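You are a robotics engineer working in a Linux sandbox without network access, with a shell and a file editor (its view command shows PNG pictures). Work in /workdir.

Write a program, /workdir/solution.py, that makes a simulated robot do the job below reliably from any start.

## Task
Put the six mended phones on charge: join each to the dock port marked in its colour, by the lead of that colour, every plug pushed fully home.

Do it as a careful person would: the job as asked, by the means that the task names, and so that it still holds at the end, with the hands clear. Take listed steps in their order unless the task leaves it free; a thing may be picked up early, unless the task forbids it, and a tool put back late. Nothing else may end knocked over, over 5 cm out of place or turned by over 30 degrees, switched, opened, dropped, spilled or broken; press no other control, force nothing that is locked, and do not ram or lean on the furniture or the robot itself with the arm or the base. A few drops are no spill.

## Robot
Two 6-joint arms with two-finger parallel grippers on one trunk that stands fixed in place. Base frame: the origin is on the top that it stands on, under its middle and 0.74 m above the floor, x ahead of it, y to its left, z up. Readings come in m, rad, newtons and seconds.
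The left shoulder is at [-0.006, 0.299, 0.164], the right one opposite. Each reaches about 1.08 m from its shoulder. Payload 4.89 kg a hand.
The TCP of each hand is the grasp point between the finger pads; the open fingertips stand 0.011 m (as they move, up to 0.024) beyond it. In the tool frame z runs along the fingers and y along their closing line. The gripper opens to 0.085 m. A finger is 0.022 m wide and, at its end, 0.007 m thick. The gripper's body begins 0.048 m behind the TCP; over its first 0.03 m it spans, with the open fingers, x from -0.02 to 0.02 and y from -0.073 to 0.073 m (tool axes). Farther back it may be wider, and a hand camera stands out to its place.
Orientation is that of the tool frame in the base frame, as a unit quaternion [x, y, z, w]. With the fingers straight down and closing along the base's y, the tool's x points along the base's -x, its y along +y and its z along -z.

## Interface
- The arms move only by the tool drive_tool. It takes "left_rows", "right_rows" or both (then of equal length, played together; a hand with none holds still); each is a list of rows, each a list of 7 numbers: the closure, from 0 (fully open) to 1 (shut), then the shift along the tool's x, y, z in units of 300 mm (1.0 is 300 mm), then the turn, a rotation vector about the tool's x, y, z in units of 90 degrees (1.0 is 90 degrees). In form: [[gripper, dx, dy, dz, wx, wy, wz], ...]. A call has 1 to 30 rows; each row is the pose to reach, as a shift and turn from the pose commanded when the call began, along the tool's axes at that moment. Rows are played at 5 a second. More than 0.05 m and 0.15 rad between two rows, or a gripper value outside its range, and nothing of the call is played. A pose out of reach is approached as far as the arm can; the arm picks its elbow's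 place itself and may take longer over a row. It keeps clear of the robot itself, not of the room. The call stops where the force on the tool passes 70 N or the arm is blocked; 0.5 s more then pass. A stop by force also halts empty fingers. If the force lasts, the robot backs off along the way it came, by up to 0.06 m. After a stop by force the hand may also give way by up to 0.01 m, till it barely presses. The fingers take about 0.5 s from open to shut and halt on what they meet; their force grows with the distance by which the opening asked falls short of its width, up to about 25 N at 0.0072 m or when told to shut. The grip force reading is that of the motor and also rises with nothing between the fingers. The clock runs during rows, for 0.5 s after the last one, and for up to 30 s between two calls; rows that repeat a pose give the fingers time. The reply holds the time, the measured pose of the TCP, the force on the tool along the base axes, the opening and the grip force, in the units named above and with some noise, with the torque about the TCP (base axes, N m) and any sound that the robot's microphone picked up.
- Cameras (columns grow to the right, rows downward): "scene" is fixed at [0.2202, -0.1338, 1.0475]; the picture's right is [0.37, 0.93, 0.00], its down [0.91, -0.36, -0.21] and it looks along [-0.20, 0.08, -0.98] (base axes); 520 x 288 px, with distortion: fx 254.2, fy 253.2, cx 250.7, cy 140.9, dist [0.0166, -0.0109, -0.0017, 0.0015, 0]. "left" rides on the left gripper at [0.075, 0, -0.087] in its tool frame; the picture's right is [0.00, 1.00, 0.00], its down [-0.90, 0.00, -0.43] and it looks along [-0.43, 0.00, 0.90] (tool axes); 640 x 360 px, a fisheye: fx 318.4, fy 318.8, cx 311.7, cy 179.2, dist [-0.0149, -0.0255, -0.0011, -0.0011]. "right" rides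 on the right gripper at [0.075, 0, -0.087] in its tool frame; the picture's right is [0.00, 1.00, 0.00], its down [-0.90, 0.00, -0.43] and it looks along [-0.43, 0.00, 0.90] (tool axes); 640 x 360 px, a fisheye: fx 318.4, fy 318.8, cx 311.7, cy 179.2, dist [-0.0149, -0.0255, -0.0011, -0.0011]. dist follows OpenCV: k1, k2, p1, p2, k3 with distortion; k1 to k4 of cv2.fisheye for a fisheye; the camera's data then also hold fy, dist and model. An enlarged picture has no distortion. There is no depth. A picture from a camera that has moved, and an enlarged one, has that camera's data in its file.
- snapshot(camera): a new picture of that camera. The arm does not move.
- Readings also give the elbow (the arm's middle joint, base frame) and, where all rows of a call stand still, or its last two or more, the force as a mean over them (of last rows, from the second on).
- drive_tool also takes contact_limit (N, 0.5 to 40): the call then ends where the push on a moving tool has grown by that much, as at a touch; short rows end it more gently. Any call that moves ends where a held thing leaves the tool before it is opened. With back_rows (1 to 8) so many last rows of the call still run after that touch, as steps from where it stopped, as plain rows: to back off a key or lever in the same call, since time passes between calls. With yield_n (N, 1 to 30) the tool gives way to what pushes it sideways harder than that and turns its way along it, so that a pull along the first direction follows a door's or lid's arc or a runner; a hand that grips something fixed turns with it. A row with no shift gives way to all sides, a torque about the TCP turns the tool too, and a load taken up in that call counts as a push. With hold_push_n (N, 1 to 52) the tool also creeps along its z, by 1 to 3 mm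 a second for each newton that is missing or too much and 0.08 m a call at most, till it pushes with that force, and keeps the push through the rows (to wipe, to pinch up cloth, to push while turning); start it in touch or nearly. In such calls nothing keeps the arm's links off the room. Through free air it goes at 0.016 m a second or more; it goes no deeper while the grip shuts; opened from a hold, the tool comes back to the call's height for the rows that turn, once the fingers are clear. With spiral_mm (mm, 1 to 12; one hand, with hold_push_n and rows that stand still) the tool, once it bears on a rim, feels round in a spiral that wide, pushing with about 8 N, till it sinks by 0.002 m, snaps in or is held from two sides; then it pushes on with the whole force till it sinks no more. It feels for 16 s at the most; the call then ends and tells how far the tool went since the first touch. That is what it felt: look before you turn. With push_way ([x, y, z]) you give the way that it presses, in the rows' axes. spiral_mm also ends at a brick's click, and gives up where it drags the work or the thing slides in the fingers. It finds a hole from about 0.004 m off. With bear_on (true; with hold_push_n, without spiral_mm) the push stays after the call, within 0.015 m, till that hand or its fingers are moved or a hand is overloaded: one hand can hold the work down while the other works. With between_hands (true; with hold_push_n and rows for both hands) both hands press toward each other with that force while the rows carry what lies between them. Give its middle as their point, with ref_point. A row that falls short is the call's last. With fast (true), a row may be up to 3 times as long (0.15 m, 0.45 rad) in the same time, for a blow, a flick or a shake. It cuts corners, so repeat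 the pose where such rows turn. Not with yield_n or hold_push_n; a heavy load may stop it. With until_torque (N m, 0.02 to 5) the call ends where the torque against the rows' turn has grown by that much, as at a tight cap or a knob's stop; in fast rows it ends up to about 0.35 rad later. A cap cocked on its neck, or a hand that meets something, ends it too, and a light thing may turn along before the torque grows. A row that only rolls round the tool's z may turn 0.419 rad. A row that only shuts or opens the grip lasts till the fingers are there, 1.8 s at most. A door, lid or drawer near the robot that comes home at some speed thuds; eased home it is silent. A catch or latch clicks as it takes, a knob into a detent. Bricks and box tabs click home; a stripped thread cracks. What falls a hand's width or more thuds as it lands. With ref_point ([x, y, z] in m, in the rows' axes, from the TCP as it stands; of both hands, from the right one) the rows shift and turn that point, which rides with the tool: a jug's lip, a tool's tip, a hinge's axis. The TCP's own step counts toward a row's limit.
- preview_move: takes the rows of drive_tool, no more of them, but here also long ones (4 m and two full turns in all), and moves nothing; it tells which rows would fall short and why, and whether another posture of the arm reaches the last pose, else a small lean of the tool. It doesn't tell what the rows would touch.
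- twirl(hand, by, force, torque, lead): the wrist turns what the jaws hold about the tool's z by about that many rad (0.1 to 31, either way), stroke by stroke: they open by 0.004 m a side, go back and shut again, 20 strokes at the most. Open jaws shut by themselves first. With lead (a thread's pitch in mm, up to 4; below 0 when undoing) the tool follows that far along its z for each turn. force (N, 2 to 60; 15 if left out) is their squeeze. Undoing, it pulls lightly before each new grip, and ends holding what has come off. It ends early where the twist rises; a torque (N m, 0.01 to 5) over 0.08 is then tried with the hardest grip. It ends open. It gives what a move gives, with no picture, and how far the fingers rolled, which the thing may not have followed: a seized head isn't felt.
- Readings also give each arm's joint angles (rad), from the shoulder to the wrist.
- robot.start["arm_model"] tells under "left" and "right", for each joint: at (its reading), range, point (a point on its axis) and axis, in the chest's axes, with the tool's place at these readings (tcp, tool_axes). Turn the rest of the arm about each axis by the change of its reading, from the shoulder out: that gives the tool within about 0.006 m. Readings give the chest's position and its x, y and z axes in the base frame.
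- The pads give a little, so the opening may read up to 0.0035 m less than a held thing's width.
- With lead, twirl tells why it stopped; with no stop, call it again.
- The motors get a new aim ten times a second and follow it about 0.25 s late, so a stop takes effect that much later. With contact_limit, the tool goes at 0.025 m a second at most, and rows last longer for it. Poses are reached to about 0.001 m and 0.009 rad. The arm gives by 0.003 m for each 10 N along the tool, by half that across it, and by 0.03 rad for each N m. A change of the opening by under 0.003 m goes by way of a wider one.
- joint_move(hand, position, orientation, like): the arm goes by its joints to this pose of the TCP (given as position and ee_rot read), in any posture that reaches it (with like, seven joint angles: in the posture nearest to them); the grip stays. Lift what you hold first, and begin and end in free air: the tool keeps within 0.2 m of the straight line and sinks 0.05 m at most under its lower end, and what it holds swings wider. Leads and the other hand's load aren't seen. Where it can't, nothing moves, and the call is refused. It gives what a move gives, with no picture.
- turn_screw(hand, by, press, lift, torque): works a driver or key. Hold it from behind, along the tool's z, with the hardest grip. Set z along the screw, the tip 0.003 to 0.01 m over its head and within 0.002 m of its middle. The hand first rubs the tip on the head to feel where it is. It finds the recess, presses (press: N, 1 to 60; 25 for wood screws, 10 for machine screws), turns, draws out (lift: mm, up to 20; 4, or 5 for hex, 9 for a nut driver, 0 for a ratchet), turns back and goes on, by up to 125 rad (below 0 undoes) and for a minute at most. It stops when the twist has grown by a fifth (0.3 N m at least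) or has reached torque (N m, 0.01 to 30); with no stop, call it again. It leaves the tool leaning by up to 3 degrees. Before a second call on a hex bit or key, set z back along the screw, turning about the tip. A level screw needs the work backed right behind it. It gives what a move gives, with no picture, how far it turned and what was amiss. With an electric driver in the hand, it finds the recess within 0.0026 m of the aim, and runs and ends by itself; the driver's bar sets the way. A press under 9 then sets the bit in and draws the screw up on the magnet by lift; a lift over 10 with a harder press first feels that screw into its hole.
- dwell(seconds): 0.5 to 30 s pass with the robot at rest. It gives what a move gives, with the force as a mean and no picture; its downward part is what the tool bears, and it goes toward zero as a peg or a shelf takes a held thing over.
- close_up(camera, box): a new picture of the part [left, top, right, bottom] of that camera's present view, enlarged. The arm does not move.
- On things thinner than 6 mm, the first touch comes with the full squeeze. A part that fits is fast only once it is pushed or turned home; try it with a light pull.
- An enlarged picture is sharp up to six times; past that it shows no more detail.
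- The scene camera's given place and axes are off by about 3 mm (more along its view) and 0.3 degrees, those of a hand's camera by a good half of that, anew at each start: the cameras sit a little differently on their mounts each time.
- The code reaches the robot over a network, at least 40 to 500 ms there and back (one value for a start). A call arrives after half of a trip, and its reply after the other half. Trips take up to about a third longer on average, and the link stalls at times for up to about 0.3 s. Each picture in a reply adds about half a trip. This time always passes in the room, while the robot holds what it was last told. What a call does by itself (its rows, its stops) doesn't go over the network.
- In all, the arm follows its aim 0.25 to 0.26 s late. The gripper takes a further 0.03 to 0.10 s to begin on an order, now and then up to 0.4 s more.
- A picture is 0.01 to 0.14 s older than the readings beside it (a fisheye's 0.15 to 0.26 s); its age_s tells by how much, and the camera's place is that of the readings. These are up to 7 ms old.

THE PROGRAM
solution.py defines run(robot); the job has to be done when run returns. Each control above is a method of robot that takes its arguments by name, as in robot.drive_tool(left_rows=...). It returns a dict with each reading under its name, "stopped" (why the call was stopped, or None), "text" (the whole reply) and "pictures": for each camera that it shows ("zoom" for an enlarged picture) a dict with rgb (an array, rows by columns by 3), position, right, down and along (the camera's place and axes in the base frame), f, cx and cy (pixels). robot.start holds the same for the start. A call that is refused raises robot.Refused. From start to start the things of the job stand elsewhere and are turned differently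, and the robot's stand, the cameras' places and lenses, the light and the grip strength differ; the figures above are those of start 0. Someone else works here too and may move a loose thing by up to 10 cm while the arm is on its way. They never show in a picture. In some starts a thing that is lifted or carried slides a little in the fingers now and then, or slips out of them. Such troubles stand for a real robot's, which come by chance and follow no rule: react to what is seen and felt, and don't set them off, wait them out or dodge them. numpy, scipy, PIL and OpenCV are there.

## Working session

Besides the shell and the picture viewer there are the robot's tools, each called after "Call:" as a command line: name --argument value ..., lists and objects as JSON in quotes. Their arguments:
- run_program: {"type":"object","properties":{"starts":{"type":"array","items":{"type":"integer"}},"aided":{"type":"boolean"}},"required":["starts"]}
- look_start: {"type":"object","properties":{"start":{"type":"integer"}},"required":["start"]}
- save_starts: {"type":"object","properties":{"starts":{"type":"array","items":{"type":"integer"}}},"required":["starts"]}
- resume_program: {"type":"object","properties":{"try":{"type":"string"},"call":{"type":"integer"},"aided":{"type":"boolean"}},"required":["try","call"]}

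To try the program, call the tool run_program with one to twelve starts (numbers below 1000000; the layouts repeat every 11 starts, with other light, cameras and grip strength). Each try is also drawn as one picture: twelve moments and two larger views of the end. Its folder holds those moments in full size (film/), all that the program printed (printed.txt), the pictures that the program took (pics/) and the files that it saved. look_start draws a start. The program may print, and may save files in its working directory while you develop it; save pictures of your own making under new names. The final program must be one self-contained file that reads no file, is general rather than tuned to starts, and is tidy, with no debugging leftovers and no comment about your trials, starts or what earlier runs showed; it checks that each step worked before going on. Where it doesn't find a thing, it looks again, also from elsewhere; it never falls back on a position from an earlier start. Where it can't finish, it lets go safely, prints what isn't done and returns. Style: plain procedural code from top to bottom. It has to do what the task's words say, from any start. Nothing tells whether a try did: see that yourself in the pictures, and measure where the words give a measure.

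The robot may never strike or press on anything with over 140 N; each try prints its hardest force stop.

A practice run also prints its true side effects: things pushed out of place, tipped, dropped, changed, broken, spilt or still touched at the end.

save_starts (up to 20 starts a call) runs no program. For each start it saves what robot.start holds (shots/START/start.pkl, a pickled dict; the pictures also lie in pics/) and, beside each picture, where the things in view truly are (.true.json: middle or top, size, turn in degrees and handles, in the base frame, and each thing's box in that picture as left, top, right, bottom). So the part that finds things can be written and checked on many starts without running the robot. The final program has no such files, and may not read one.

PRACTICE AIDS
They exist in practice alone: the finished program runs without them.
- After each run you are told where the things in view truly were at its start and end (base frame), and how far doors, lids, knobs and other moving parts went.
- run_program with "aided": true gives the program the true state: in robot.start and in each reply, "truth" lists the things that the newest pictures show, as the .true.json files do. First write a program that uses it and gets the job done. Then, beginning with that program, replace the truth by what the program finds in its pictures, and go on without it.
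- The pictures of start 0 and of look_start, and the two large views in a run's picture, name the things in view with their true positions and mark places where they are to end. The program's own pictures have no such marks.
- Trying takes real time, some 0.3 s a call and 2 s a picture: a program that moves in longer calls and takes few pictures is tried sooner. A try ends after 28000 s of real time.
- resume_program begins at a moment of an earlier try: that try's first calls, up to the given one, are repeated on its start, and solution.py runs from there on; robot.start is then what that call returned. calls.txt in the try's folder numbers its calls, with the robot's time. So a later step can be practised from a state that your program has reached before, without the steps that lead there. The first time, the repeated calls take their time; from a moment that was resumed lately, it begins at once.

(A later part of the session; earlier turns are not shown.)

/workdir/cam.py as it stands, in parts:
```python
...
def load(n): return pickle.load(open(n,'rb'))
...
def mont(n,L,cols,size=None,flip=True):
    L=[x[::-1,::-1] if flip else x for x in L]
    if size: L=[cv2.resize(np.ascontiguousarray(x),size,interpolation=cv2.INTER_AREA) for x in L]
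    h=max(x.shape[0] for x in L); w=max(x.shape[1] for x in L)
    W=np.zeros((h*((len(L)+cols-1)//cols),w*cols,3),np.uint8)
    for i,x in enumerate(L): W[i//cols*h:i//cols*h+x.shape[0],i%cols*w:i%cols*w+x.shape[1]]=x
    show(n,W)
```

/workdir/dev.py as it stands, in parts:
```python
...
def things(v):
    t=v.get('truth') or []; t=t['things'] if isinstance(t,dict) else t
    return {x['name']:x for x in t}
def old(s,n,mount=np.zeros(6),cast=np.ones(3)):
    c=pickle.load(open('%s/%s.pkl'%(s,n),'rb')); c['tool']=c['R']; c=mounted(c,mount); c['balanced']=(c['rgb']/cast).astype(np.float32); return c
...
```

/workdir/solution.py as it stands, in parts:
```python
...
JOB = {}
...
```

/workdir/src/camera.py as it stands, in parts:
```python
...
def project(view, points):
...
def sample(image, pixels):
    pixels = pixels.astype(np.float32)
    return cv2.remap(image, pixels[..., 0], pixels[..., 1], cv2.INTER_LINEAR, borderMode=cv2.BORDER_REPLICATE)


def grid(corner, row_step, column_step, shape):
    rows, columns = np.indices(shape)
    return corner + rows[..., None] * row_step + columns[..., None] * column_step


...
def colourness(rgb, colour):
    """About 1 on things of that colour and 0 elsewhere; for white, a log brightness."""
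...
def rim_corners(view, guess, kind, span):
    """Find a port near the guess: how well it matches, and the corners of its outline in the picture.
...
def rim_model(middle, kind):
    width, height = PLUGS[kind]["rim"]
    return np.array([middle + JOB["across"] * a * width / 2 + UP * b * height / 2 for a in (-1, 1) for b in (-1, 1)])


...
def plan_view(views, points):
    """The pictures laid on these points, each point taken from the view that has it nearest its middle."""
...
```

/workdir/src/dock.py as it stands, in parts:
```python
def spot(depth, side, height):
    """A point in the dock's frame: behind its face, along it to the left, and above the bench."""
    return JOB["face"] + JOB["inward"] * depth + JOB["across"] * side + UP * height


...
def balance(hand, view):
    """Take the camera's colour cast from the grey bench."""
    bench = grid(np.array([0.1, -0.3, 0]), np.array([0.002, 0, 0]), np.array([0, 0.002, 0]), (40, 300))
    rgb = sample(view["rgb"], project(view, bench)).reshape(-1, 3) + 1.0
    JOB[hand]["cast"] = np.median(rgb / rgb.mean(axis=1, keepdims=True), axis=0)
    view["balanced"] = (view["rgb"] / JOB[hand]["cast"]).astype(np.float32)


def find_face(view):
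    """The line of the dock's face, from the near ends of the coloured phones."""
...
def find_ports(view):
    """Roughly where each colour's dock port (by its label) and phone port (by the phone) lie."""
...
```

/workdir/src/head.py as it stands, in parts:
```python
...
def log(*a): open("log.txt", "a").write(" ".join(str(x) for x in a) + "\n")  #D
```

```bash
cd /workdir; cat src/camera.py
```

```text
def mounted(view, mount):
    """The view with its camera put right by a shift and a turn in the tool frame."""
    spin = view["tool"] @ Rotation.from_rotvec(mount[3:]).as_matrix() @ view["tool"].T
    axes = np.array([view["right"], view["down"], view["along"]]) @ spin.T
    return dict(view, eye=np.array(view["position"]) + view["tool"] @ mount[:3], axes=axes)


def project(view, points):
    local = (np.asarray(points, float) - view["eye"]) @ view["axes"].T
    flat, depth = local[..., :2], local[..., 2:]
    if view.get("model") == "fisheye":
        radius = np.linalg.norm(flat, axis=-1, keepdims=True) + 1e-12
        angle = np.minimum(np.arctan2(radius, depth), 1.3)
        flat = flat / radius * angle * np.polyval([*view["dist"][::-1], 1], angle ** 2)
    else:
        flat = flat / np.maximum(depth, 1e-3)
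    return flat * [view["f"], view.get("fy", view["f"])] + [view["cx"], view["cy"]]


def sample(image, pixels):
    pixels = pixels.astype(np.float32)
    return cv2.remap(image, pixels[..., 0], pixels[..., 1], cv2.INTER_LINEAR, borderMode=cv2.BORDER_REPLICATE)


def grid(corner, row_step, column_step, shape):
    rows, columns = np.indices(shape)
    return corner + rows[..., None] * row_step + columns[..., None] * column_step


def ramp(value, low, high):
    return np.clip((value - low) / (high - low), 0, 1)


def take(hand, point=None, half=50):
    """A picture from the hand: the whole view, or the part round a point enlarged."""
    arm = JOB[hand]
    place, axes = measured(hand)
    if point is None:
        picture = JOB["robot"].snapshot(camera=hand)["pictures"][hand]
    else:
        middle = project(arm["lens"], axes.T @ (point - place))
        middle = np.clip(middle, half, np.array(arm["lens"]["rgb"].shape[1::-1]) - half).round().astype(int)
        box = [*(middle - half).tolist(), *(middle + half).tolist()]
        reply = JOB["robot"].close_up(camera=hand, box=box)
        picture = reply["pictures"]["zoom"]
        if reply.get("truth"): JOB["truth"] = reply["truth"]  #D
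    view = mounted(dict(picture, tool=axes, tcp=place), arm["mount"])
    view["balanced"] = (view["rgb"] / arm["cast"]).astype(np.float32)
    JOB["count"] = JOB.get("count", 0) + 1; log("    view", JOB["count"]); pickle.dump(dict({k: v for k, v in view.items() if k not in ("balanced", "rgb")}, png=cv2.imencode(".jpg", view["rgb"][..., ::-1], [1, 97])[1], cast=arm["cast"], truth=JOB.get("truth"), hand=hand), open("v%03d.pkl" % JOB["count"], "wb"))  #D
    return view


def colourness(rgb, colour):
    """About 1 on things of that colour and 0 elsewhere; for white, a log brightness."""
    light = rgb.mean(axis=-1) + 4
    a, b = rgb[..., 0] - (rgb[..., 1] + rgb[..., 2]) / 2, (rgb[..., 1] - rgb[..., 2]) * 0.866
    if colour == "white":
        return ((np.log(light) - 3 * np.maximum(np.hypot(a, b) / light - 0.12, 0)) / 0.3).astype(np.float32)
    hue, saturation = np.radians(COLOURS[colour][0]), COLOURS[colour][1]
    value = a * np.cos(hue) + b * np.sin(hue) - np.abs(b * np.cos(hue) - a * np.sin(hue))
    return np.clip(value / light / saturation, 0, 1).astype(np.float32)


def colour_masks(rgb, step):
    """Where each colour lies in a plan view with pixels of that size."""
    rgb = cv2.GaussianBlur(rgb, (0, 0), 0.0005 / step)
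    masks = {colour: colourness(rgb, colour) > 0.4 for colour in COLOURS if colour != "white"}
    light = rgb.mean(axis=-1)
    bare = ~ndimage.binary_dilation(np.any(list(masks.values()), axis=0), iterations=int(0.003 / step))
    bare &= light > 0.6 * np.median(light)
    bench = cv2.medianBlur(np.where(bare, light, np.median(light)).clip(0, 255).astype(np.uint8), int(0.022 / step) * 2 + 1)
    masks["white"] = colourness(rgb, "white") > np.log(1.17 * bench + 4) / 0.3
    return masks


def rim_corners(view, guess, kind, span):
    """Find a port near the guess: how well it matches, and the corners of its outline in the picture.

    A dock port shows as a bright rim on the dark face, a phone's port as a dark slot in a lighter rim."""
    step, across = 0.0001, JOB["across"]
    size = np.array(PLUGS[kind]["rim"]) / step
    shape = (2 * span / step + size[::-1] + 20).astype(int)
    corner = guess - (UP * shape[0] + across * shape[1]) * step / 2
    face = sample(view["balanced"], project(view, grid(corner, UP * step, across * step, shape)))
    grey = ndimage.gaussian_filter(face.min(axis=2) if kind == "large" else face.mean(axis=2), 0.7)
    band = RIM_BAND / step
    flanks = {-band / 2: 1, band / 2: -1} if kind == "large" else {0: 1}
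    best = (-1.0,)
    for scale in np.arange(0.9, 1.11, 0.025):
        half = size * scale / 2
        reach = (half + (band / 2 + 5 if kind == "large" else band)).astype(int)
        columns, rows = (np.abs(np.arange(-r, r + 1)) for r in reach)
        shape = sum(-rise * np.outer(ramp(half[1] + at - rows, -0.5, 0.5), ramp(half[0] + at - columns, -0.5, 0.5))
                    for at, rise in flanks.items())
        _, match, _, spot = cv2.minMaxLoc(cv2.matchTemplate(grey, shape.astype(np.float32), cv2.TM_CCOEFF_NORMED))
        if match > best[0]:
            best = (match, spot + reach, half)
    match, middle, half = best
    edges = np.zeros((2, 2))
    for axis in (0, 1):
        run = middle[1 - axis] + np.linspace(-1, 1, 31) * (half[1 - axis] - band - 1)
        for end, sign in enumerate((-1, 1)):
            for at, rise in flanks.items():
                line = middle[axis] + sign * (half[axis] + at + np.arange(-3, 3.01, 0.1))
                spots = np.broadcast_arrays(line[:, None], run[None])
                profile = ndimage.map_coordinates(grey, spots if axis else spots[::-1], order=3).mean(axis=1)
                edges[axis, end] += line[np.argmax(rise * np.gradient(profile))] / len(flanks)
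    return match, project(view, [corner + (across * column + UP * row) * step for column in edges[0] for row in edges[1]])


def rim_model(middle, kind):
    width, height = PLUGS[kind]["rim"]
    return np.array([middle + JOB["across"] * a * width / 2 + UP * b * height / 2 for a in (-1, 1) for b in (-1, 1)])


def plug_parts(kind):
    """Points on a plug's body, strain relief and metal tip; the origin is the middle of the body's front."""
    body, tip = np.array(PLUGS[kind]["body"]), np.array(PLUGS[kind]["tip"])
    signs = np.array([[a, b, c] for a in (-1, 1) for b in (-1, 1) for c in (-1, 1)])
    ball = np.array([[a, b, c] for a in (0, 0.4, 1) for b in (0, 0.4, 1) for c in (0, 0.4, 1) if max(a, b, c) == 1])
    ball = ball / np.linalg.norm(ball, axis=1, keepdims=True) * 0.0013
    circle = np.array([[0, np.cos(a), np.sin(a)] for a in np.arange(16) * np.pi / 8])
    return ((signs[:, None] * (body / 2 - 0.0013 + ball)).reshape(-1, 3) - [body[0] / 2, 0, 0],
            np.r_[circle * 0.00265 - [body[0], 0, 0], circle * 0.0021 - [body[0] + 0.008, 0, 0]],
            signs * (tip - [0.0008, 0, 0]) / 2 + [tip[0] / 2 - 0.0004, 0, 0])


def outline(view, parts, place, axes):
    """A plug's outline from this view: its points in the plug's frame, their outward directions in the
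    picture (pixels a metre) and the part that each belongs to."""
    scale = view["f"] / ((place - view["eye"]) @ view["axes"][2])
    hulls, rings = [], []
    for cloud in parts:
        pixels = project(view, place + cloud @ axes.T).astype(np.float32)
        order = cv2.convexHull(pixels, returnPoints=False).ravel()
        hulls.append(pixels[order])
        ring = np.c_[cloud, pixels][np.r_[order, order[0]]]
        arc = np.r_[0, np.cumsum(np.linalg.norm(np.diff(ring[:, 3:], axis=0), axis=1))]
        at = np.arange(0, arc[-1], 0.001 * scale)
        ring = np.array([np.interp(at, arc, column) for column in ring.T]).T
        along = np.roll(ring[:, 3:], -1, axis=0) - np.roll(ring[:, 3:], 1, axis=0)
        rings.append(np.c_[ring, along[:, ::-1] * [1, -1] / np.linalg.norm(along, axis=1, keepdims=True) * scale])
    rows = []
    for part, ring in enumerate(rings):
        cover = hulls[1 if part == 0 else 0]
        seen = np.array([cv2.pointPolygonTest(cover, spot, True) < -0.0006 * scale for spot in ring[:, 3:5].tolist()])
        if part == 1:
            seen &= ring[:, 0] > parts[1][:, 0].min() + 0.0004
        rows.append(np.c_[ring[seen], np.full(seen.sum(), part)])
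    rows = np.concatenate(rows)
    return rows[:, :3], rows[:, 5:7], rows[:, 7]


def edge_maps(view, colour, place, blur):
    scale = view["f"] / ((place - view["eye"]) @ view["axes"][2])
    maps = colourness(view["balanced"], colour), np.log(view["balanced"].mean(axis=-1) + 8) / 0.3
    return [cv2.GaussianBlur(image, (0, 0), max(blur * scale, 0.7)) for image in maps]


def outline_fit(view, maps, colour, shape, places, axes, reach):
    """For each pose of a plug, from 0 to 1, how well its outline lies on the edges in the picture."""
    points, outward, part = shape
    pixels = project(view, places[:, None] + points @ np.swapaxes(axes, -1, -2))
    tint, light = (sample(image, pixels - outward * reach) - sample(image, pixels + outward * reach) for image in maps)
    if colour == "white":
        tint = np.where((points[:, 0] > -0.001) & (part == 0), np.abs(tint), tint)
    return np.average(np.tanh(1.5 * np.where(part == 2, np.abs(light), tint)), axis=1, weights=np.where(part == 2, 0.3, 1))


def climb(fit, start, steps):
    """Search round the start for the best fit, in ever finer steps."""
    offsets = np.stack(np.meshgrid(*[np.arange(-2, 3) * step for step in steps]), axis=-1).reshape(-1, len(steps))
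    for fineness in (1, 0.6, 0.35, 0.2, 0.1):
        trials = start + offsets * fineness
        scores = fit(trials)
        start = trials[np.argmax(scores)]
    return start, float(scores.max())


def fit_lying(view, colour, kind, middle, roll, floor, maps):
    """The best pose of a plug that lies flat or on its side with its body near this middle."""
    parts = plug_parts(kind)
    length, width, height = PLUGS[kind]["body"]
    middle = np.array([*middle[:2], floor + (width if roll else height) / 2])
    shifts = np.array([[along + length / 2, side, 0] for along in np.arange(-4, 5) * 0.0016 for side in (-0.0013, 0, 0.0013)])
    best = (-1.0,)
    for yaw in np.arange(24) * np.pi / 12:
        axes, places = turn(yaw, 0, roll), middle + shifts @ turn(yaw).T
        scores = outline_fit(view, maps[0], colour, outline(view, parts, places[13], axes), places, axes, 0.0016)
        if scores.max() > best[0]:
            best = (scores.max(), places[np.argmax(scores)], yaw)
    _, place, yaw = best
    middle = place - turn(yaw)[:, 0] * length / 2

    def poses(trials):
        axes = Rotation.from_euler("ZX", np.c_[trials[:, 2], np.full(len(trials), roll)]).as_matrix()
        return middle + trials * [1, 1, 0] + axes[:, :, 0] * length / 2, axes

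    found = np.array([0, 0, yaw])
    for images, reach, steps in ((maps[0], 0.0012, (0.0007, 0.0007, 0.05)), (maps[1], 0.0007, (0.0003, 0.0003, 0.02))):
        shape = outline(view, parts, *(column[0] for column in poses(found[None])))
        found, score = climb(lambda trials: outline_fit(view, images, colour, shape, *poses(trials), reach), found, steps)
    return {"kind": kind, "place": poses(found[None])[0][0], "yaw": wrap(found[2]), "roll": roll, "score": score}


def plan_view(views, points):
    """The pictures laid on these points, each point taken from the view that has it nearest its middle."""
    pixels = [project(view, points) for view in views]
    off = np.array([np.abs(spots / view["rgb"].shape[1::-1] - 0.5).max(axis=-1) for view, spots in zip(views, pixels)])
    source = off.argmin(axis=0)
    rgb = np.choose(source[..., None], [sample(view["balanced"], spots) for view, spots in zip(views, pixels)])
    return rgb, np.where(off.min(axis=0) < 0.5, source, -1)


def find_plugs(views, source, points, mask, colour):
    """The plugs of one colour among the thick places of its mask in a plan view, by kind."""
    step = np.linalg.norm(points[1, 0] - points[0, 0])
    floor = points[0, 0, 2] - PLAN_HEIGHT
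    mask = mask & (source >= 0)
    thick = ndimage.gaussian_filter(ndimage.distance_transform_edt(mask) * step, 0.002 / step)
    fits, maps = {kind: [None] for kind in PLUGS}, {}
    for _ in range(6 if colour == "white" else 4):
        cell = np.unravel_index(np.argmax(thick), thick.shape)
        if thick[cell] < 0.002:
            break
        thick[np.linalg.norm(points - points[cell], axis=-1) < 0.016] = 0
        view = views[source[cell]]
        if source[cell] not in maps:
            maps[source[cell]] = [edge_maps(view, colour, points[cell], blur) for blur in (0.0006, 0.0003)]
        for roll in (0.0, np.pi / 2):
            for kind in PLUGS:
                fit = fit_lying(view, colour, kind, points[cell], roll, floor, maps[source[cell]])
                spine = fit["place"] - np.linspace(0.003, 0.019, 9)[:, None] * turn(fit["yaw"])[:, 0]
                cells = (spine - points[0, 0]) @ np.c_[points[1, 0] - points[0, 0], points[0, 1] - points[0, 0]] / step ** 2
                fit["score"] *= ndimage.map_coordinates(mask * 1.0, cells.T, order=1).mean() * (0.9 if roll else 1)
                fits[kind].append(fit)
            if max(fits[kind][-1]["score"] for kind in PLUGS) > 0.72:
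                break
    log("      ", colour, {k: [(np.round(f["place"][:2], 3).tolist(), round(float(f["score"]), 2), round(f["roll"])) for f in v if f and f["score"] > 0.35] for k, v in fits.items()})  #D
    pairs = [(large, small) for large in fits["large"] for small in fits["small"]
             if not (large and small and np.linalg.norm(body_middle(large) - body_middle(small)) < 0.011)]
    pair = max(pairs, key=lambda pair: sum(fit["score"] if fit else 0.5 for fit in pair))
    return {fit["kind"]: fit for fit in pair if fit}


def body_middle(plug):
    return plug["place"] - turn(plug["yaw"])[:, 0] * PLUGS[plug["kind"]]["body"][0] / 2
```

```bash
cd /workdir; cat src/dock.py; echo ------; cat dev.py; echo -----; cat t6.py; echo ----; cat t5.py
```

```text
def spot(depth, side, height):
    """A point in the dock's frame: behind its face, along it to the left, and above the bench."""
    return JOB["face"] + JOB["inward"] * depth + JOB["across"] * side + UP * height


def in_dock_frame(points):
    return (np.asarray(points) - JOB["face"]) @ turn(JOB["yaw"])


def balance(hand, view):
    """Take the camera's colour cast from the grey bench."""
    bench = grid(np.array([0.1, -0.3, 0]), np.array([0.002, 0, 0]), np.array([0, 0.002, 0]), (40, 300))
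    rgb = sample(view["rgb"], project(view, bench)).reshape(-1, 3) + 1.0
    JOB[hand]["cast"] = np.median(rgb / rgb.mean(axis=1, keepdims=True), axis=0)
    view["balanced"] = (view["rgb"] / JOB[hand]["cast"]).astype(np.float32)


def find_face(view):
    """The line of the dock's face, from the near ends of the coloured phones."""
    points = grid(np.array([0.08, -0.42, PHONE_TOP - 0.008]), np.array([0.001, 0, 0]), np.array([0, 0.001, 0]), (350, 840))
    rgb = plan_view([view], points)[0]
    ends = []
    for colour in [colour for colour in COLOURS if colour != "white"]:
        mask = cv2.morphologyEx((colourness(rgb, colour) > 0.5).astype(np.uint8), cv2.MORPH_OPEN, np.ones((15, 25)))
        count, labels, boxes, _ = cv2.connectedComponentsWithStats(mask)
        blobs = [n for n in range(1, count) if 50 < boxes[n, 2] < 115 and boxes[n, 4] > 2000]
        if blobs:
            blob = labels == max(blobs, key=lambda n: boxes[n, 4])
            near = blob.any(axis=1).argmax()
            column = int(np.nonzero(blob[near:near + 30])[1].mean())
            ends.append(points[int(np.median(blob[:, column - 10:column + 11].argmax(axis=0))), column])
    if len(ends) < 4:
        return False
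    ends = np.array(ends)
    slope = np.median([(a[0] - b[0]) / (a[1] - b[1]) for a in ends for b in ends if a[1] > b[1]])
    JOB["yaw"] = -np.arctan(slope)
    JOB["inward"], JOB["across"] = turn(JOB["yaw"]).T[:2]
    JOB["face"] = np.array([np.median(ends[:, 0] - slope * ends[:, 1]), 0, 0])
    return True


def colour_band(view, colour, corner, row_step, rows, width):
    """Where along the dock a patch of that colour and width stands out most, and by how much."""
    strip = sample(view["balanced"], project(view, grid(corner, row_step, JOB["across"] * 0.001, (rows, 760))))
    profile = np.median(colourness(strip, colour), axis=0)
    inside = ndimage.minimum_filter1d(ndimage.uniform_filter1d(profile, width // 3), width // 2)
    beside = ndimage.uniform_filter1d(profile, 6)
    inside = (inside + ndimage.uniform_filter1d(profile, width)) / 2
    score = inside - (np.roll(beside, width // 2 + 6) + np.roll(beside, -width // 2 - 6)) / 4
    score = score - np.median(profile) / 2
    return (np.argmax(score) - 380) * 0.001, float(score.max())


def find_ports(view):
    """Roughly where each colour's dock port (by its label) and phone port (by the phone) lie."""
    ports = {}
    for colour in COLOURS:
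        label, marked = colour_band(view, colour, spot(0, -0.38, LABEL_HEIGHT - 0.004), UP * 0.001, 9, 36)
        phone, seen = colour_band(view, colour, spot(0.012, -0.38, PHONE_TOP - 0.003), JOB["inward"] * 0.001, 20, 74)
        log("  ports", colour, round(label, 3), round(marked, 2), round(phone, 3), round(seen, 2))  #D
        if min(marked, seen) < 0.2:
            return False
        ports[colour] = {"large": spot(0, label, PORT_HEIGHT["large"]), "small": spot(0, phone, PORT_HEIGHT["small"])}
    for kind in PLUGS:
        if np.diff(sorted(in_dock_frame(port[kind])[1] for port in ports.values())).min() < 0.05:
            return False
    JOB["ports"] = ports
    return True


def survey_dock(hand):
    """Balance the hand's camera and, the first time, find the dock and its ports."""
    for x, y, z, pitch in ((0.18, 0, 0.22, -0.14), (0.17, -0.04, 0.2, -0.2), (0.19, 0.04, 0.25, -0.1), (0.16, 0, 0.3, 0)):
        if travel(hand, pose([x, y, z], 0, pitch), opening=0.085):
            view = take(hand)
            balance(hand, view)
            if "ports" in JOB or find_face(view) and find_ports(view):
                return view
    return None


def calibrate(hand):
    """Find how the camera really sits on the hand, from views of one dock port from several sides."""
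    ports = sorted((port["large"] for port in JOB["ports"].values()), key=lambda port: abs(port[1] + 0.08 * SIDE[hand]))
    for port in ports[:3]:
        sightings = []
        for *angles, back, height in ((0, -0.26, 0, 0.02, 0.17), (0.5, 0, 0, 0.025, 0.088), (0, -0.26, -0.42, 0.005, 0.1),
                                      (0, -0.26, 0.42, 0.005, 0.1), (-0.5, 0, 0, 0.025, 0.088)):
            angles[0] += JOB["yaw"]
            if travel(hand, pose(port + turn(*angles) @ [-back, 0, height], *angles), opening=0.05):
                view = take(hand, port)
                match, corners = rim_corners(view, port, "large", 0.012)
                log("  rim", round(match, 2))  #D
                if match > 0.65:
                    sightings.append((view, corners))
        if len(sightings) < 4:
            continue

        def misfit(x):
            errors = [(project(mounted(view, x[:6]), rim_model(x[6:], "large")) - corners).ravel() for view, corners in sightings]
            return np.r_[np.concatenate(errors) / 0.7, x[:3] / 0.003, x[3:6] / 0.004]

        fit = least_squares(misfit, np.r_[np.zeros(6), port], x_scale=0.001, loss="soft_l1", f_scale=2)
        log("  mount", hand, fit.x * 1000, np.std(fit.fun[:-6]) * 0.7)  #D
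        if np.std(fit.fun[:-6]) < 4:
            JOB[hand]["mount"] = fit.x[:6]
            JOB["face"] = spot(in_dock_frame(fit.x[6:])[0], 0, 0)
            return True
    return False


def locate_port(hand, colour, kind):
    """Look closely at a port; its outline's known size gives the distance. Its colour is checked too."""
    guess = JOB["ports"][colour][kind]
    for back, pitch, side, span in ((0.035, -0.2, 0, 0.008), (0.045, -0.3, 0.01, 0.016), (0.03, 0, -0.01, 0.025)):
        place = guess - JOB["inward"] * back + JOB["across"] * side
        if not travel(hand, pose([*place[:2], SAFE_HEIGHT + 0.005], JOB["yaw"], pitch), opening=0.05):
            continue
        view = take(hand, guess, 45 if span < 0.01 else 80)
        match, corners = rim_corners(view, guess, kind, span)
        fit = least_squares(lambda x: np.r_[(project(view, rim_model(x, kind)) - corners).ravel() / 0.5,
                                            (x[2] - guess[2]) / 0.002], guess, x_scale=0.001)
        mark = fit.x + (UP * (LABEL_HEIGHT - PORT_HEIGHT["large"]) if kind == "large" else JOB["inward"] * 0.012 + UP * 0.005)
        patch = grid(mark - JOB["across"] * 0.012 - UP * 0.002, UP * 0.001, JOB["across"] * 0.001, (5, 25))
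        patch = sample(view["balanced"], project(view, patch))
        tints = {name: np.median(colourness(patch, name)) for name in COLOURS if name != "white"}
        tints["white"] = 0.25
        log("  port", colour, kind, round(match, 2), fit.x * 1000, round(float(np.std(fit.fun)) * 0.5, 2), max(tints, key=tints.get))  #D
        if match > 0.65 and np.std(fit.fun) < 4 and abs(fit.x[2] - PORT_HEIGHT[kind]) < 0.006 and max(tints, key=tints.get) == colour:
            JOB["ports"][colour][kind] = fit.x
            return fit.x
    return None
------
import glob,os,json
exec(''.join(open('/workdir/src/%s.py'%n).read() for n in ('head','const','motion','camera','dock','skills','plan') if os.path.exists('/workdir/src/%s.py'%n)))
from cam import show,mont
log=print
JOB['across']=np.array([0,1.,0]); JOB['inward']=np.array([1.,0,0]); JOB['yaw']=0.; JOB['face']=np.array([0.2197,0,0])
def things(v):
    t=v.get('truth') or []; t=t['things'] if isinstance(t,dict) else t
    return {x['name']:x for x in t}
def old(s,n,mount=np.zeros(6),cast=np.ones(3)):
    c=pickle.load(open('%s/%s.pkl'%(s,n),'rb')); c['tool']=c['R']; c=mounted(c,mount); c['balanced']=(c['rgb']/cast).astype(np.float32); return c
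def ldv(s,n):
    c=pickle.load(open('%s/v%03d.pkl'%(glob.glob('/workdir/runs/'+s+'*')[0],n),'rb')); c['rgb']=cv2.imdecode(c['png'],1)[...,::-1].copy(); c['balanced']=(c['rgb']/c['cast']).astype(np.float32); return c
def draw(v,kind,place,axes,im=None):
    im=v['rgb'].copy() if im is None else im
    P,N,part=outline(v,plug_parts(kind),place,axes)
    for p in project(v,place+P@axes.T): cv2.circle(im,tuple(np.round(p).astype(int).tolist()),1,(255,0,255),-1)
    return im
def cmp(fit,t):
    b,tp=PLUGS[fit['kind']]['body'][0],PLUGS[fit['kind']]['tip'][0]; f=turn(fit['yaw'])
    c=fit['place']+f[:,0]*(tp-b-0.008)/2
    return np.round(f.T@(c-t['centre'])*1000,1)[:2].tolist(),round(float(np.degrees(wrap(fit['yaw']-np.radians(t['yaw']+90))))),round(fit['score'],2),fit['roll']
-----
from dev import *
M=pickle.load(open('mounts.pkl','rb'))
for s in M:
    JOB['left']={}
    v=old(s,'d0'); balance('left',v); print(JOB['left'],find_face(v),JOB['face'],np.degrees(JOB['yaw'])); print(find_ports(v))
    for i in (0,1):
        view=old(s,'p%d'%i,M[s],JOB['left']['cast']); guess=JOB['ports']['white']['small']; kind='small'
        match, corners = rim_corners(view, guess, kind, 0.008)
        fit = least_squares(lambda x: np.r_[(project(view, rim_model(x, kind)) - corners).ravel() / 0.5,(x[2] - guess[2]) / 0.002], guess, x_scale=0.001)
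        print(round(match,2),fit.x*1000,np.std(fit.fun)/2)
mount=np.array([0.9,1.3,-5.1,3.5,-2.6,1.7])/1000
for i in (0,1):
        view=old('runs/013_start0','p%d'%i,mount); guess=np.array([0.22,-0.03,0.07])
        match, corners = rim_corners(view, guess, kind, 0.008)
        fit = least_squares(lambda x: np.r_[(project(view, rim_model(x, kind)) - corners).ravel() / 0.5,(x[2] - guess[2]) / 0.002], guess, x_scale=0.001)
        print(round(match,2),fit.x*1000,np.std(fit.fun)/2)
----
from dev import *
M=pickle.load(open('mounts.pkl','rb'))
C=dict(zip(M,np.array([[0.9958,1.0081,0.9957],[1.0038,1.0106,0.9849],[0.8947,1.0125,1.0922]])))
L=[]
for s in M:
    V=[old(s,'o%d'%i,M[s],C[s]) for i in (1,2,3)]; T={}
    for v in V: T.update(things(v))
    t0=time.time()
    P=grid(np.array([-0.03,-0.36,0.004]),np.array([.001,0,0]),np.array([0,.001,0]),(247,720))
    rgb,src=plan_view(V,P); masks=colour_masks(rgb,0.001)
    im=np.clip(rgb,0,255).astype(np.uint8); im[masks['white']]=(255,0,255); L.append(im)
    for col in COLOURS:
        F=find_plugs(V,src,P,masks[col]&(src>=0),col)
        print(col,[(k,cmp(f,T[col+' '+k+' plug']) if col+' '+k+' plug' in T else (f['place'],f['score'])) for k,f in F.items()])
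    print(time.time()-t0)
mont('a',L,1)
```

```bash
cd /workdir; cat cam.py | head -60; cat > t7.py <<'E'
from dev import *
M=pickle.load(open('mounts.pkl','rb'))
L=[]
for s in M:
    JOB['left']={}
    v=old(s,'d0'); balance('left',v); print(s,v['position'],v['along'],v.get('model'))
    points = grid(np.array([0.08, -0.42, PHONE_TOP - 0.008]), np.array([0.001, 0, 0]), np.array([0, 0.001, 0]), (350, 840))
    rgb = plan_view([v], points)[0]
    L.append(np.clip(rgb,0,255).astype(np.uint8))
    L.append(cv2.resize(v['rgb'],(840,350)))
mont('a',L[:4],2)
E
python t7.py
```

```text
import numpy as np, cv2, pickle
def load(n): return pickle.load(open(n,'rb'))
def axes(c): return np.array([c['right'],c['down'],c['along']],float)
def project(c,P):
    Q=(np.asarray(P,float)-c['position'])@axes(c).T
    x,y,z=Q[...,0],Q[...,1],Q[...,2]
    m=c.get('model')
    if m=='fisheye':
        r=np.hypot(x,y)+1e-12; t=np.arctan2(r,z); k=c['dist']; t2=t*t
        d=t*(1+t2*(k[0]+t2*(k[1]+t2*(k[2]+t2*k[3]))))
        return np.stack([c['cx']+c['f']*d*x/r,c['cy']+c['fy']*d*y/r],-1)
    x=x/z;y=y/z
    if m=='radial':
        k1,k2,p1,p2,k3=c['dist']; r2=x*x+y*y; s=1+r2*(k1+r2*(k2+r2*k3))
        x,y=x*s+2*p1*x*y+p2*(r2+2*x*x),y*s+p1*(r2+2*y*y)+2*p2*x*y
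    return np.stack([c['cx']+c['f']*x,c['cy']+c.get('fy',c['f'])*y],-1)
def ray(c,uv):
    uv=np.asarray(uv,float); x=(uv[...,0]-c['cx'])/c['f']; y=(uv[...,1]-c['cy'])/c.get('fy',c['f'])
    if c.get('model')=='fisheye':
        d=np.hypot(x,y)+1e-12; t=d.copy(); k=c['dist']
        for _ in range(12):
            t2=t*t; t=d/(1+t2*(k[0]+t2*(k[1]+t2*(k[2]+t2*k[3]))))
        v=np.stack([np.sin(t)*x/d,np.sin(t)*y/d,np.cos(t)],-1)
    else:
        v=np.stack([x,y,np.ones_like(x)],-1); v/=np.linalg.norm(v,axis=-1,keepdims=True)
    return v@axes(c)
def tri(obs):
    A=np.zeros((3,3));b=np.zeros(3)
    for c,uv in obs:
        d=ray(c,uv);M=np.eye(3)-np.outer(d,d);A+=M;b+=M@c['position']
    return np.linalg.solve(A,b)
def rect(c,o,u,v,nu,nv):
    j,i=np.meshgrid(np.arange(nu),np.arange(nv))
    P=np.asarray(o)+j[...,None]*np.asarray(u)+i[...,None]*np.asarray(v)
    m=project(c,P).astype(np.float32)
    return cv2.remap(c['rgb'],m[...,0],m[...,1],cv2.INTER_CUBIC)
def show(n,im): cv2.imwrite('/workdir/v/'+n+'.png',np.ascontiguousarray(im[...,::-1]) if im.ndim==3 else im)
def mont(n,L,cols,size=None,flip=True):
    L=[x[::-1,::-1] if flip else x for x in L]
    if size: L=[cv2.resize(np.ascontiguousarray(x),size,interpolation=cv2.INTER_AREA) for x in L]
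    h=max(x.shape[0] for x in L); w=max(x.shape[1] for x in L)
    W=np.zeros((h*((len(L)+cols-1)//cols),w*cols,3),np.uint8)
    for i,x in enumerate(L): W[i//cols*h:i//cols*h+x.shape[0],i%cols*w:i%cols*w+x.shape[1]]=x
    show(n,W)
runs/014_start1 [0.0941 0.0001 0.297 ] [ 0.5477 -0.0023 -0.8367] fisheye
runs/014_start2 [0.0944 0.0004 0.2954] [ 0.5485 -0.0018 -0.8362] fisheye
runs/014_start5 [ 0.0936 -0.0004  0.2951] [ 0.5521 -0.0026 -0.8337] fisheye
```

View /workdir/v/a.png

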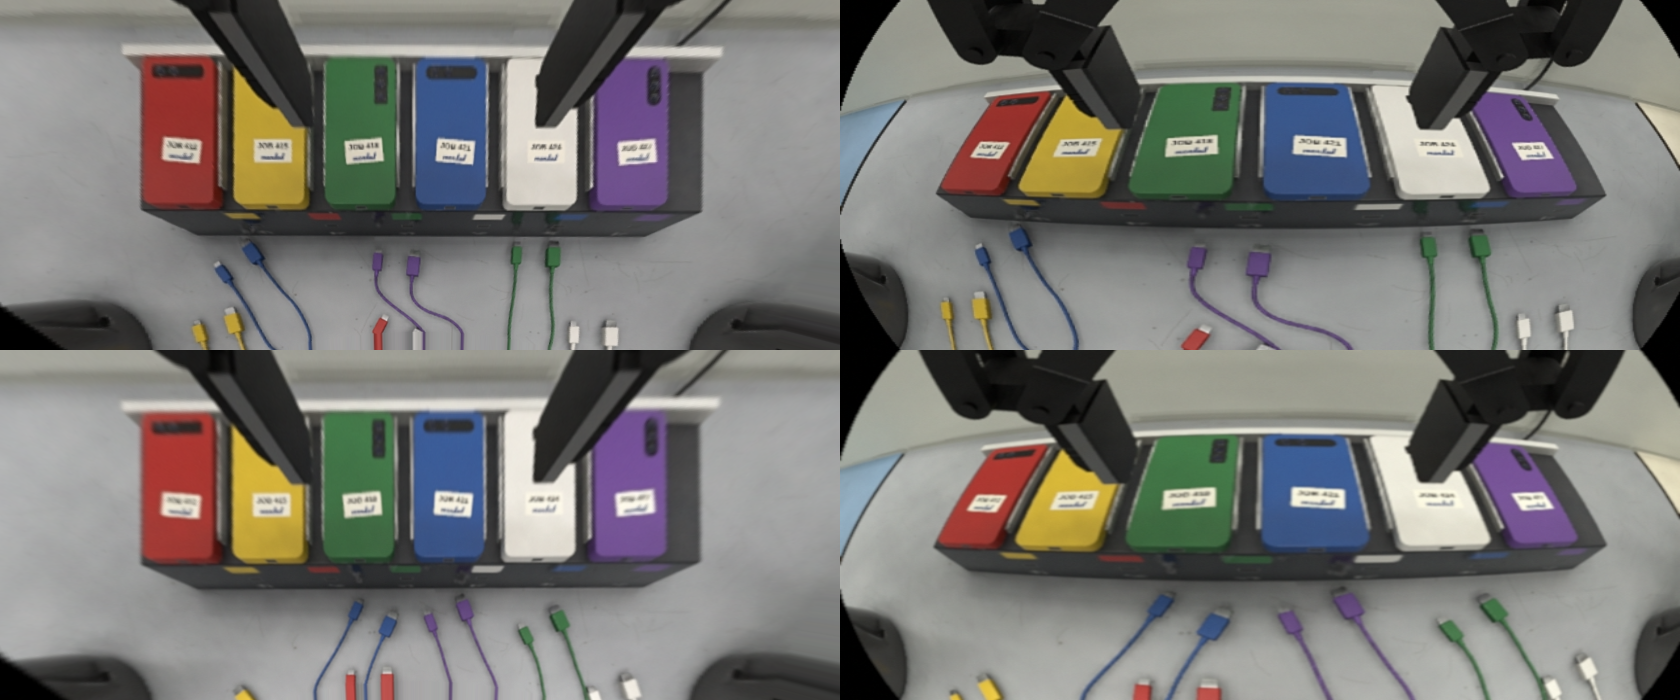

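```bash
cd /workdir; python - <<'E'
s=open('src/dock.py').read()
s=s.replace("boxes[n, 4] > 2000]","boxes[n, 4] > 1500]").replace("blob = labels == max(blobs, key=lambda n: boxes[n, 4])","blob = labels == min(blobs, key=lambda n: boxes[n, 1])")
open('src/dock.py','w').write(s)
E
python t6.py; ls runs/013_start0
```

```text
{'cast': array([0.9956, 1.0085, 0.9957])} True [0.2232 0.     0.    ] -0.06466789524103718
  ports red 0.104 0.56 0.235 0.95
  ports yellow 0.191 0.53 0.145 0.91
  ports green 0.014 0.59 0.06 0.92
  ports blue -0.162 0.37 -0.03 0.89
  ports purple -0.252 0.34 -0.207 0.94
  ports white -0.312 2.17 -0.116 4.55
True
0.97 [ 219.9226 -116.2822   68.9476] 0.22348856146521318
0.97 [ 220.3894 -116.2672   68.9964] 0.36001487012903916
{'cast': array([1.0038, 1.0118, 0.9846])} True [0.2204 0.     0.    ] 0.3780574864864335
  ports red 0.103 0.52 0.235 0.98
  ports yellow 0.191 0.58 0.148 0.97
  ports green 0.014 0.59 0.058 0.96
  ports blue -0.161 0.37 -0.026 0.94
  ports purple -0.251 0.39 -0.206 0.98
  ports white -0.073 2.86 0.307 4.56
True
0.66 [214.2884 297.9187  80.0039] 0.9090940220587055
0.6 [223.8946 326.8353  58.981 ] 1.002591935306743
{'cast': array([0.8915, 1.0135, 1.0945])} True [0.22 0.   0.  ] -0.0
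  ports red 0.103 0.41 0.235 0.86
  ports yellow 0.192 0.55 0.145 0.87
  ports green 0.013 0.18 0.059 0.85
False
0.68 [211.1532 283.9893  83.5156] 1.1454290339379738
0.56 [229.6182 352.6782  59.6929] 1.3877941747204479
0.96 [217.612  -27.2057  70.63  ] 0.2620405718479497
0.95 [218.1736 -27.6378  70.4606] 0.45355250731993546
a0.pkl
a1.pkl
calls.txt
film
film.png
g0.pkl
g1.pkl
p0.pkl
p1.pkl
pics
printed.txt
solution.py
z0.pkl
z1.pkl
```

```bash
cd /workdir; cat > t7.py <<'E'
from dev import *
M=pickle.load(open('mounts.pkl','rb'))
L=[]
for s in M:
    JOB['left']={}
    v=old(s,'d0'); balance('left',v); find_face(v)
    strip = sample(v["balanced"], project(v, grid(spot(0,-0.38,0), UP*0.0005, JOB["across"] * 0.0005, (160, 1520))))
    L.append(np.clip(strip*1.5,0,255).astype(np.uint8))
    T=things(old(s,'p0'))
    print([(k,t.get('centre'),t.get('size')) for k,t in T.items() if 'phone' in k or 'port' in k][:6])
mont('a',L,1)
T=things(old('runs/013_start0','p0')); print([(k,t.get('centre'),t.get('size')) for k,t in T.items()])
E
python t7.py; python -c "
import json,glob
t=json.load(open(glob.glob('/workdir/shots/0/pics/*scene*.true.json')[0]))
t=t['things'] if isinstance(t,dict) else t
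for x in t: print({k:v for k,v in x.items() if k!='box'})
" | cut -c1-200 | grep -v plug
```

```text
[]
[]
[]
[('red charging lead', [0.084, 0.049, 0.002], None), ('red small plug', [0.171, 0.055, 0.004], [0.012, 0.007, 0.036]), ('red large plug', [0.162, 0.01, 0.005], [0.016, 0.009, 0.041]), ('yellow charging lead', [0.062, 0.281, 0.002], None), ('yellow small plug', [0.15, 0.274, 0.004], [0.012, 0.007, 0.036]), ('yellow large plug', [0.134, 0.231, 0.005], [0.016, 0.009, 0.041]), ('green charging lead', [0.1, -0.173, 0.002], None), ('green small plug', [0.166, -0.121, 0.004], [0.012, 0.007, 0.036]), ('green large plug', [0.189, -0.161, 0.005], [0.016, 0.009, 0.041]), ('blue charging lead', [0.109, -0.129, 0.011], None), ('blue small plug', [0.167, -0.055, 0.004], [0.012, 0.007, 0.036]), ('blue large plug', [0.207, -0.16, 0.031], [0.016, 0.009, 0.041]), ('white charging lead', [0.029, -0.268, 0.002], None), ('white small plug', [0.095, -0.211, 0.004], [0.012, 0.007, 0.036]), ('white large plug', [0.115, -0.253, 0.005], [0.016, 0.009, 0.041]), ('purple charging lead', [0.057, -0.07, 0.002], None)]
{'name': 'red charging lead', 'centre': [0.084, 0.049, 0.002], 'corners': [[0.03, 0.04, 0.002], [0.144, 0.014, 0.005], [0.155, 0.058, 0.004], [0.033, 0.072, 0.002]], 'top_z': 0.005}
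{'name': 'yellow charging lead', 'centre': [0.062, 0.281, 0.002], 'corners': [[0.007, 0.284, 0.002], [0.117, 0.237, 0.005], [0.134, 0.28, 0.004], [0.016, 0.311, 0.002]], 'top_z': 0.005}
{'name': 'green charging lead', 'centre': [0.1, -0.173, 0.002], 'corners': [[0.048, -0.17, 0.002], [0.055, -0.202, 0.002], [0.173, -0.17, 0.005], [0.152, -0.129, 0.004]], 'top_z': 0.005}
{'name': 'blue charging lead', 'centre': [0.067, 0.172, 0.002], 'corners': [[0.013, 0.167, 0.002], [0.128, 0.138, 0.005], [0.138, 0.183, 0.004], [0.023, 0.198, 0.002]], 'top_z': 0.005}
{'name': 'white charging lead', 'centre': [0.029, -0.268, 0.002], 'corners': [[-0.023, -0.271, 0.002], [-0.008, -0.303, 0.002], [0.098, -0.261, 0.005], [0.08, -0.218, 0.004]], 'top_z': 0.005}
{'name': 'purple charging lead', 'centre': [0.057, -0.07, 0.002], 'corners': [[0.002, -0.066, 0.002], [0.011, -0.096, 0.002], [0.127, -0.082, 0.005], [0.121, -0.036, 0.004]], 'top_z': 0.005}
```

View /workdir/v/a.png

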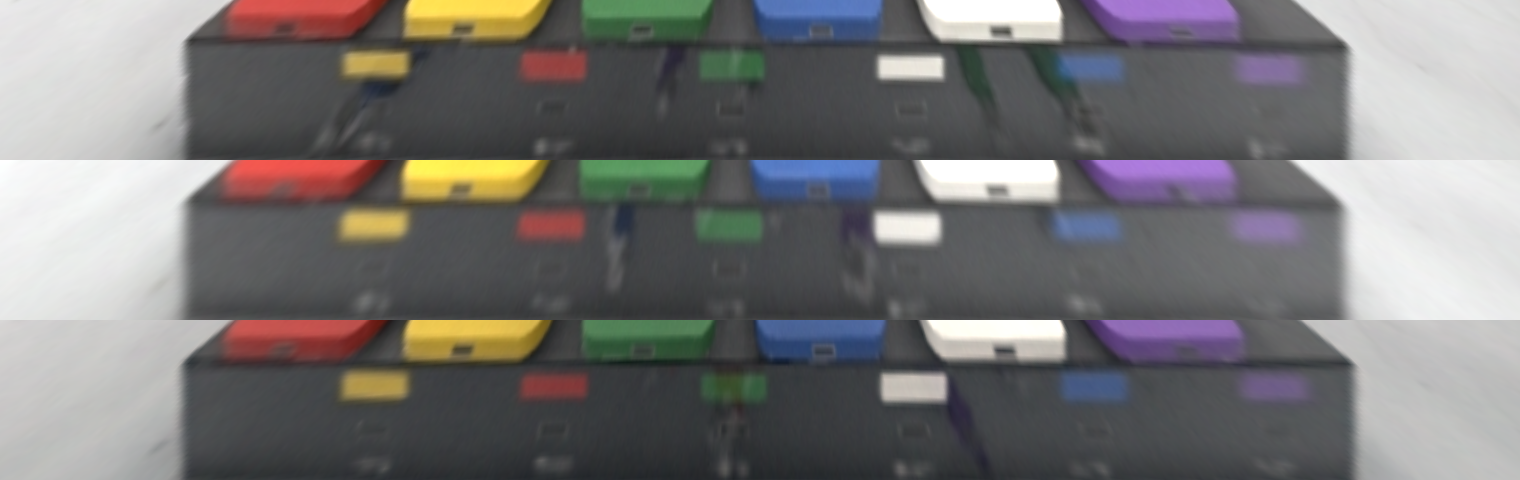

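```bash
cd /workdir; python - <<'E'
s=open('src/dock.py').read()
a=s.index("    inside = ndimage.minimum_filter1d"); b=s.index("def find_ports")
s=s[:a]+'''    beside = ndimage.minimum_filter1d(ndimage.uniform_filter1d(profile, 4), 12)
    beside = np.maximum(np.roll(beside, width // 2 + 7), np.roll(beside, -width // 2 - 7))
    inside = ndimage.uniform_filter1d(profile, width)
    score = inside - (np.maximum(beside, 0) if colour == "white" else np.median(profile))
    return (np.argmax(np.minimum(score, inside - beside + 0.2)) - 380) * 0.001, float(np.minimum(score, inside - beside + 0.2).max())


'''+s[b:]
s=s.replace('''    score = inside - (np.maximum(beside, 0) if colour == "white" else np.median(profile))
    return (np.argmax(np.minimum(score, inside - beside + 0.2)) - 380) * 0.001, float(np.minimum(score, inside - beside + 0.2).max())
''','''    score = inside - (beside if colour == "white" else np.median(profile))
    return (np.argmax(score) - 380) * 0.001, float(score.max())
''')
s=s.replace("min(marked, seen) < 0.2","min(marked, seen) < 0.15")
open('src/dock.py','w').write(s)
E
cat > t6.py <<'E'
from dev import *
M=pickle.load(open('mounts.pkl','rb'))
def two(V,guess):
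    S=[(v,rim_corners(v,guess,'small',0.008)) for v in V]
    f=least_squares(lambda x: np.concatenate([(project(v,x[:3]+(rim_model(x[:3],'small')-x[:3])*x[3])-c[1]).ravel() for v,c in S]),np.r_[guess,1],x_scale=[.001]*3+[.1])
    print([np.round(v['eye'],3) for v in V],[round(c[0],2) for v,c in S],f.x*1000,np.std(f.fun))
    for v,c in S:
        g=least_squares(lambda x: (project(v,rim_model(np.r_[0.2197,x],'small'))-c[1]).ravel(),guess[1:],x_scale=.001); print('   plane',g.x*1000)
for s in M:
    JOB['left']={}
    v=old(s,'d0',M[s]); balance('left',v); print(JOB['left'],find_face(v),JOB['face'],np.degrees(JOB['yaw'])); print(find_ports(v))
    two([old(s,'p%d'%i,M[s],JOB['left']['cast']) for i in (0,1)],JOB['ports']['white']['small'])
mount=np.array([0.9,1.3,-5.1,3.5,-2.6,1.7])/1000
two([old('runs/013_start0','p%d'%i,mount) for i in (0,1)],np.array([0.22,-0.03,0.07]))
E
python t6.py
```

```text
{'cast': array([0.9955, 1.0084, 0.9957])} True [0.222 0.    0.   ] -0.23802627754862296
  ports red 0.104 0.5 0.235 0.95
  ports yellow 0.193 0.49 0.148 0.95
  ports green 0.015 0.55 0.059 0.89
  ports blue -0.162 0.34 -0.029 0.85
  ports purple -0.248 0.31 -0.204 0.93
  ports white 0.068 2.55 -0.114 4.51
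FalseTraceback (most recent call last):
  File "/workdir/t6.py", line 12, in <module>
    two([old(s,'p%d'%i,M[s],JOB['left']['cast']) for i in (0,1)],JOB['ports']['white']['small'])
                                                                 ~~~^^^^^^^^^
KeyError: 'ports'
```

```bash
cd /workdir; python - <<'E'
s=open('src/dock.py').read()
s=s.replace("    profile = np.median(colourness(strip, colour), axis=0)\n",'    profile = np.median(np.log(strip.min(axis=2) + 20) if colour == "white" else colourness(strip, colour), axis=0)\n')
open('src/dock.py','w').write(s)
E
python t6.py
```

```text
{'cast': array([0.9955, 1.0084, 0.9957])} True [0.222 0.    0.   ] -0.23802627754862296
  ports red 0.104 0.5 0.235 0.95
  ports yellow 0.193 0.49 0.148 0.95
  ports green 0.015 0.55 0.059 0.89
  ports blue -0.162 0.34 -0.029 0.85
  ports purple -0.248 0.31 -0.204 0.93
  ports white -0.073 0.33 -0.114 1.14
True
[array([ 0.116, -0.117,  0.206]), array([ 0.096, -0.117,  0.181])] [0.96, 0.96] [ 218.7886 -116.2807   70.4366  987.9858] 0.3284427577568593
   plane [-116.2762   69.2337]
   plane [-116.2741   69.6186]
{'cast': array([1.0038, 1.0117, 0.9846])} True [0.2214 0.     0.    ] 0.3780574864864334
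  ports red 0.105 0.51 0.236 0.97
  ports yellow 0.192 0.59 0.149 0.98
  ports green 0.016 0.54 0.062 0.92
  ports blue -0.16 0.29 -0.029 0.9
  ports purple -0.249 0.31 -0.205 0.96
  ports white -0.073 0.51 -0.114 1.12
True
[array([ 0.117, -0.117,  0.205]), array([ 0.096, -0.117,  0.18 ])] [0.96, 0.97] [ 219.9743 -115.5383   67.7989 1012.4356] 0.676973401406229
   plane [-115.4739   68.1657]
   plane [-115.6019   68.0497]
{'cast': array([0.8917, 1.0135, 1.0942])} True [0.2213 0.     0.    ] 0.32554069865929863
  ports red 0.104 0.38 0.234 0.86
  ports yellow 0.192 0.53 0.147 0.9
  ports green 0.014 0.25 0.059 0.82
  ports blue -0.161 0.45 -0.03 0.81
  ports purple -0.247 0.28 -0.203 0.89
  ports white -0.073 0.6 -0.114 1.09
True
[array([ 0.118, -0.118,  0.203]), array([ 0.098, -0.117,  0.178])] [0.97, 0.96] [ 217.8677 -116.2635   70.2934  983.8038] 1.8843963182949983
   plane [-116.4564   67.8338]
   plane [-116.0429   68.6534]
[array([ 0.124, -0.025,  0.222]), array([ 0.079, -0.029,  0.19 ])] [0.96, 0.95] [217.2704 -27.4186  71.2125 995.453 ] 2.0671109690962974
   plane [-27.2446  67.2737]
   plane [-27.6228  69.1558]
```

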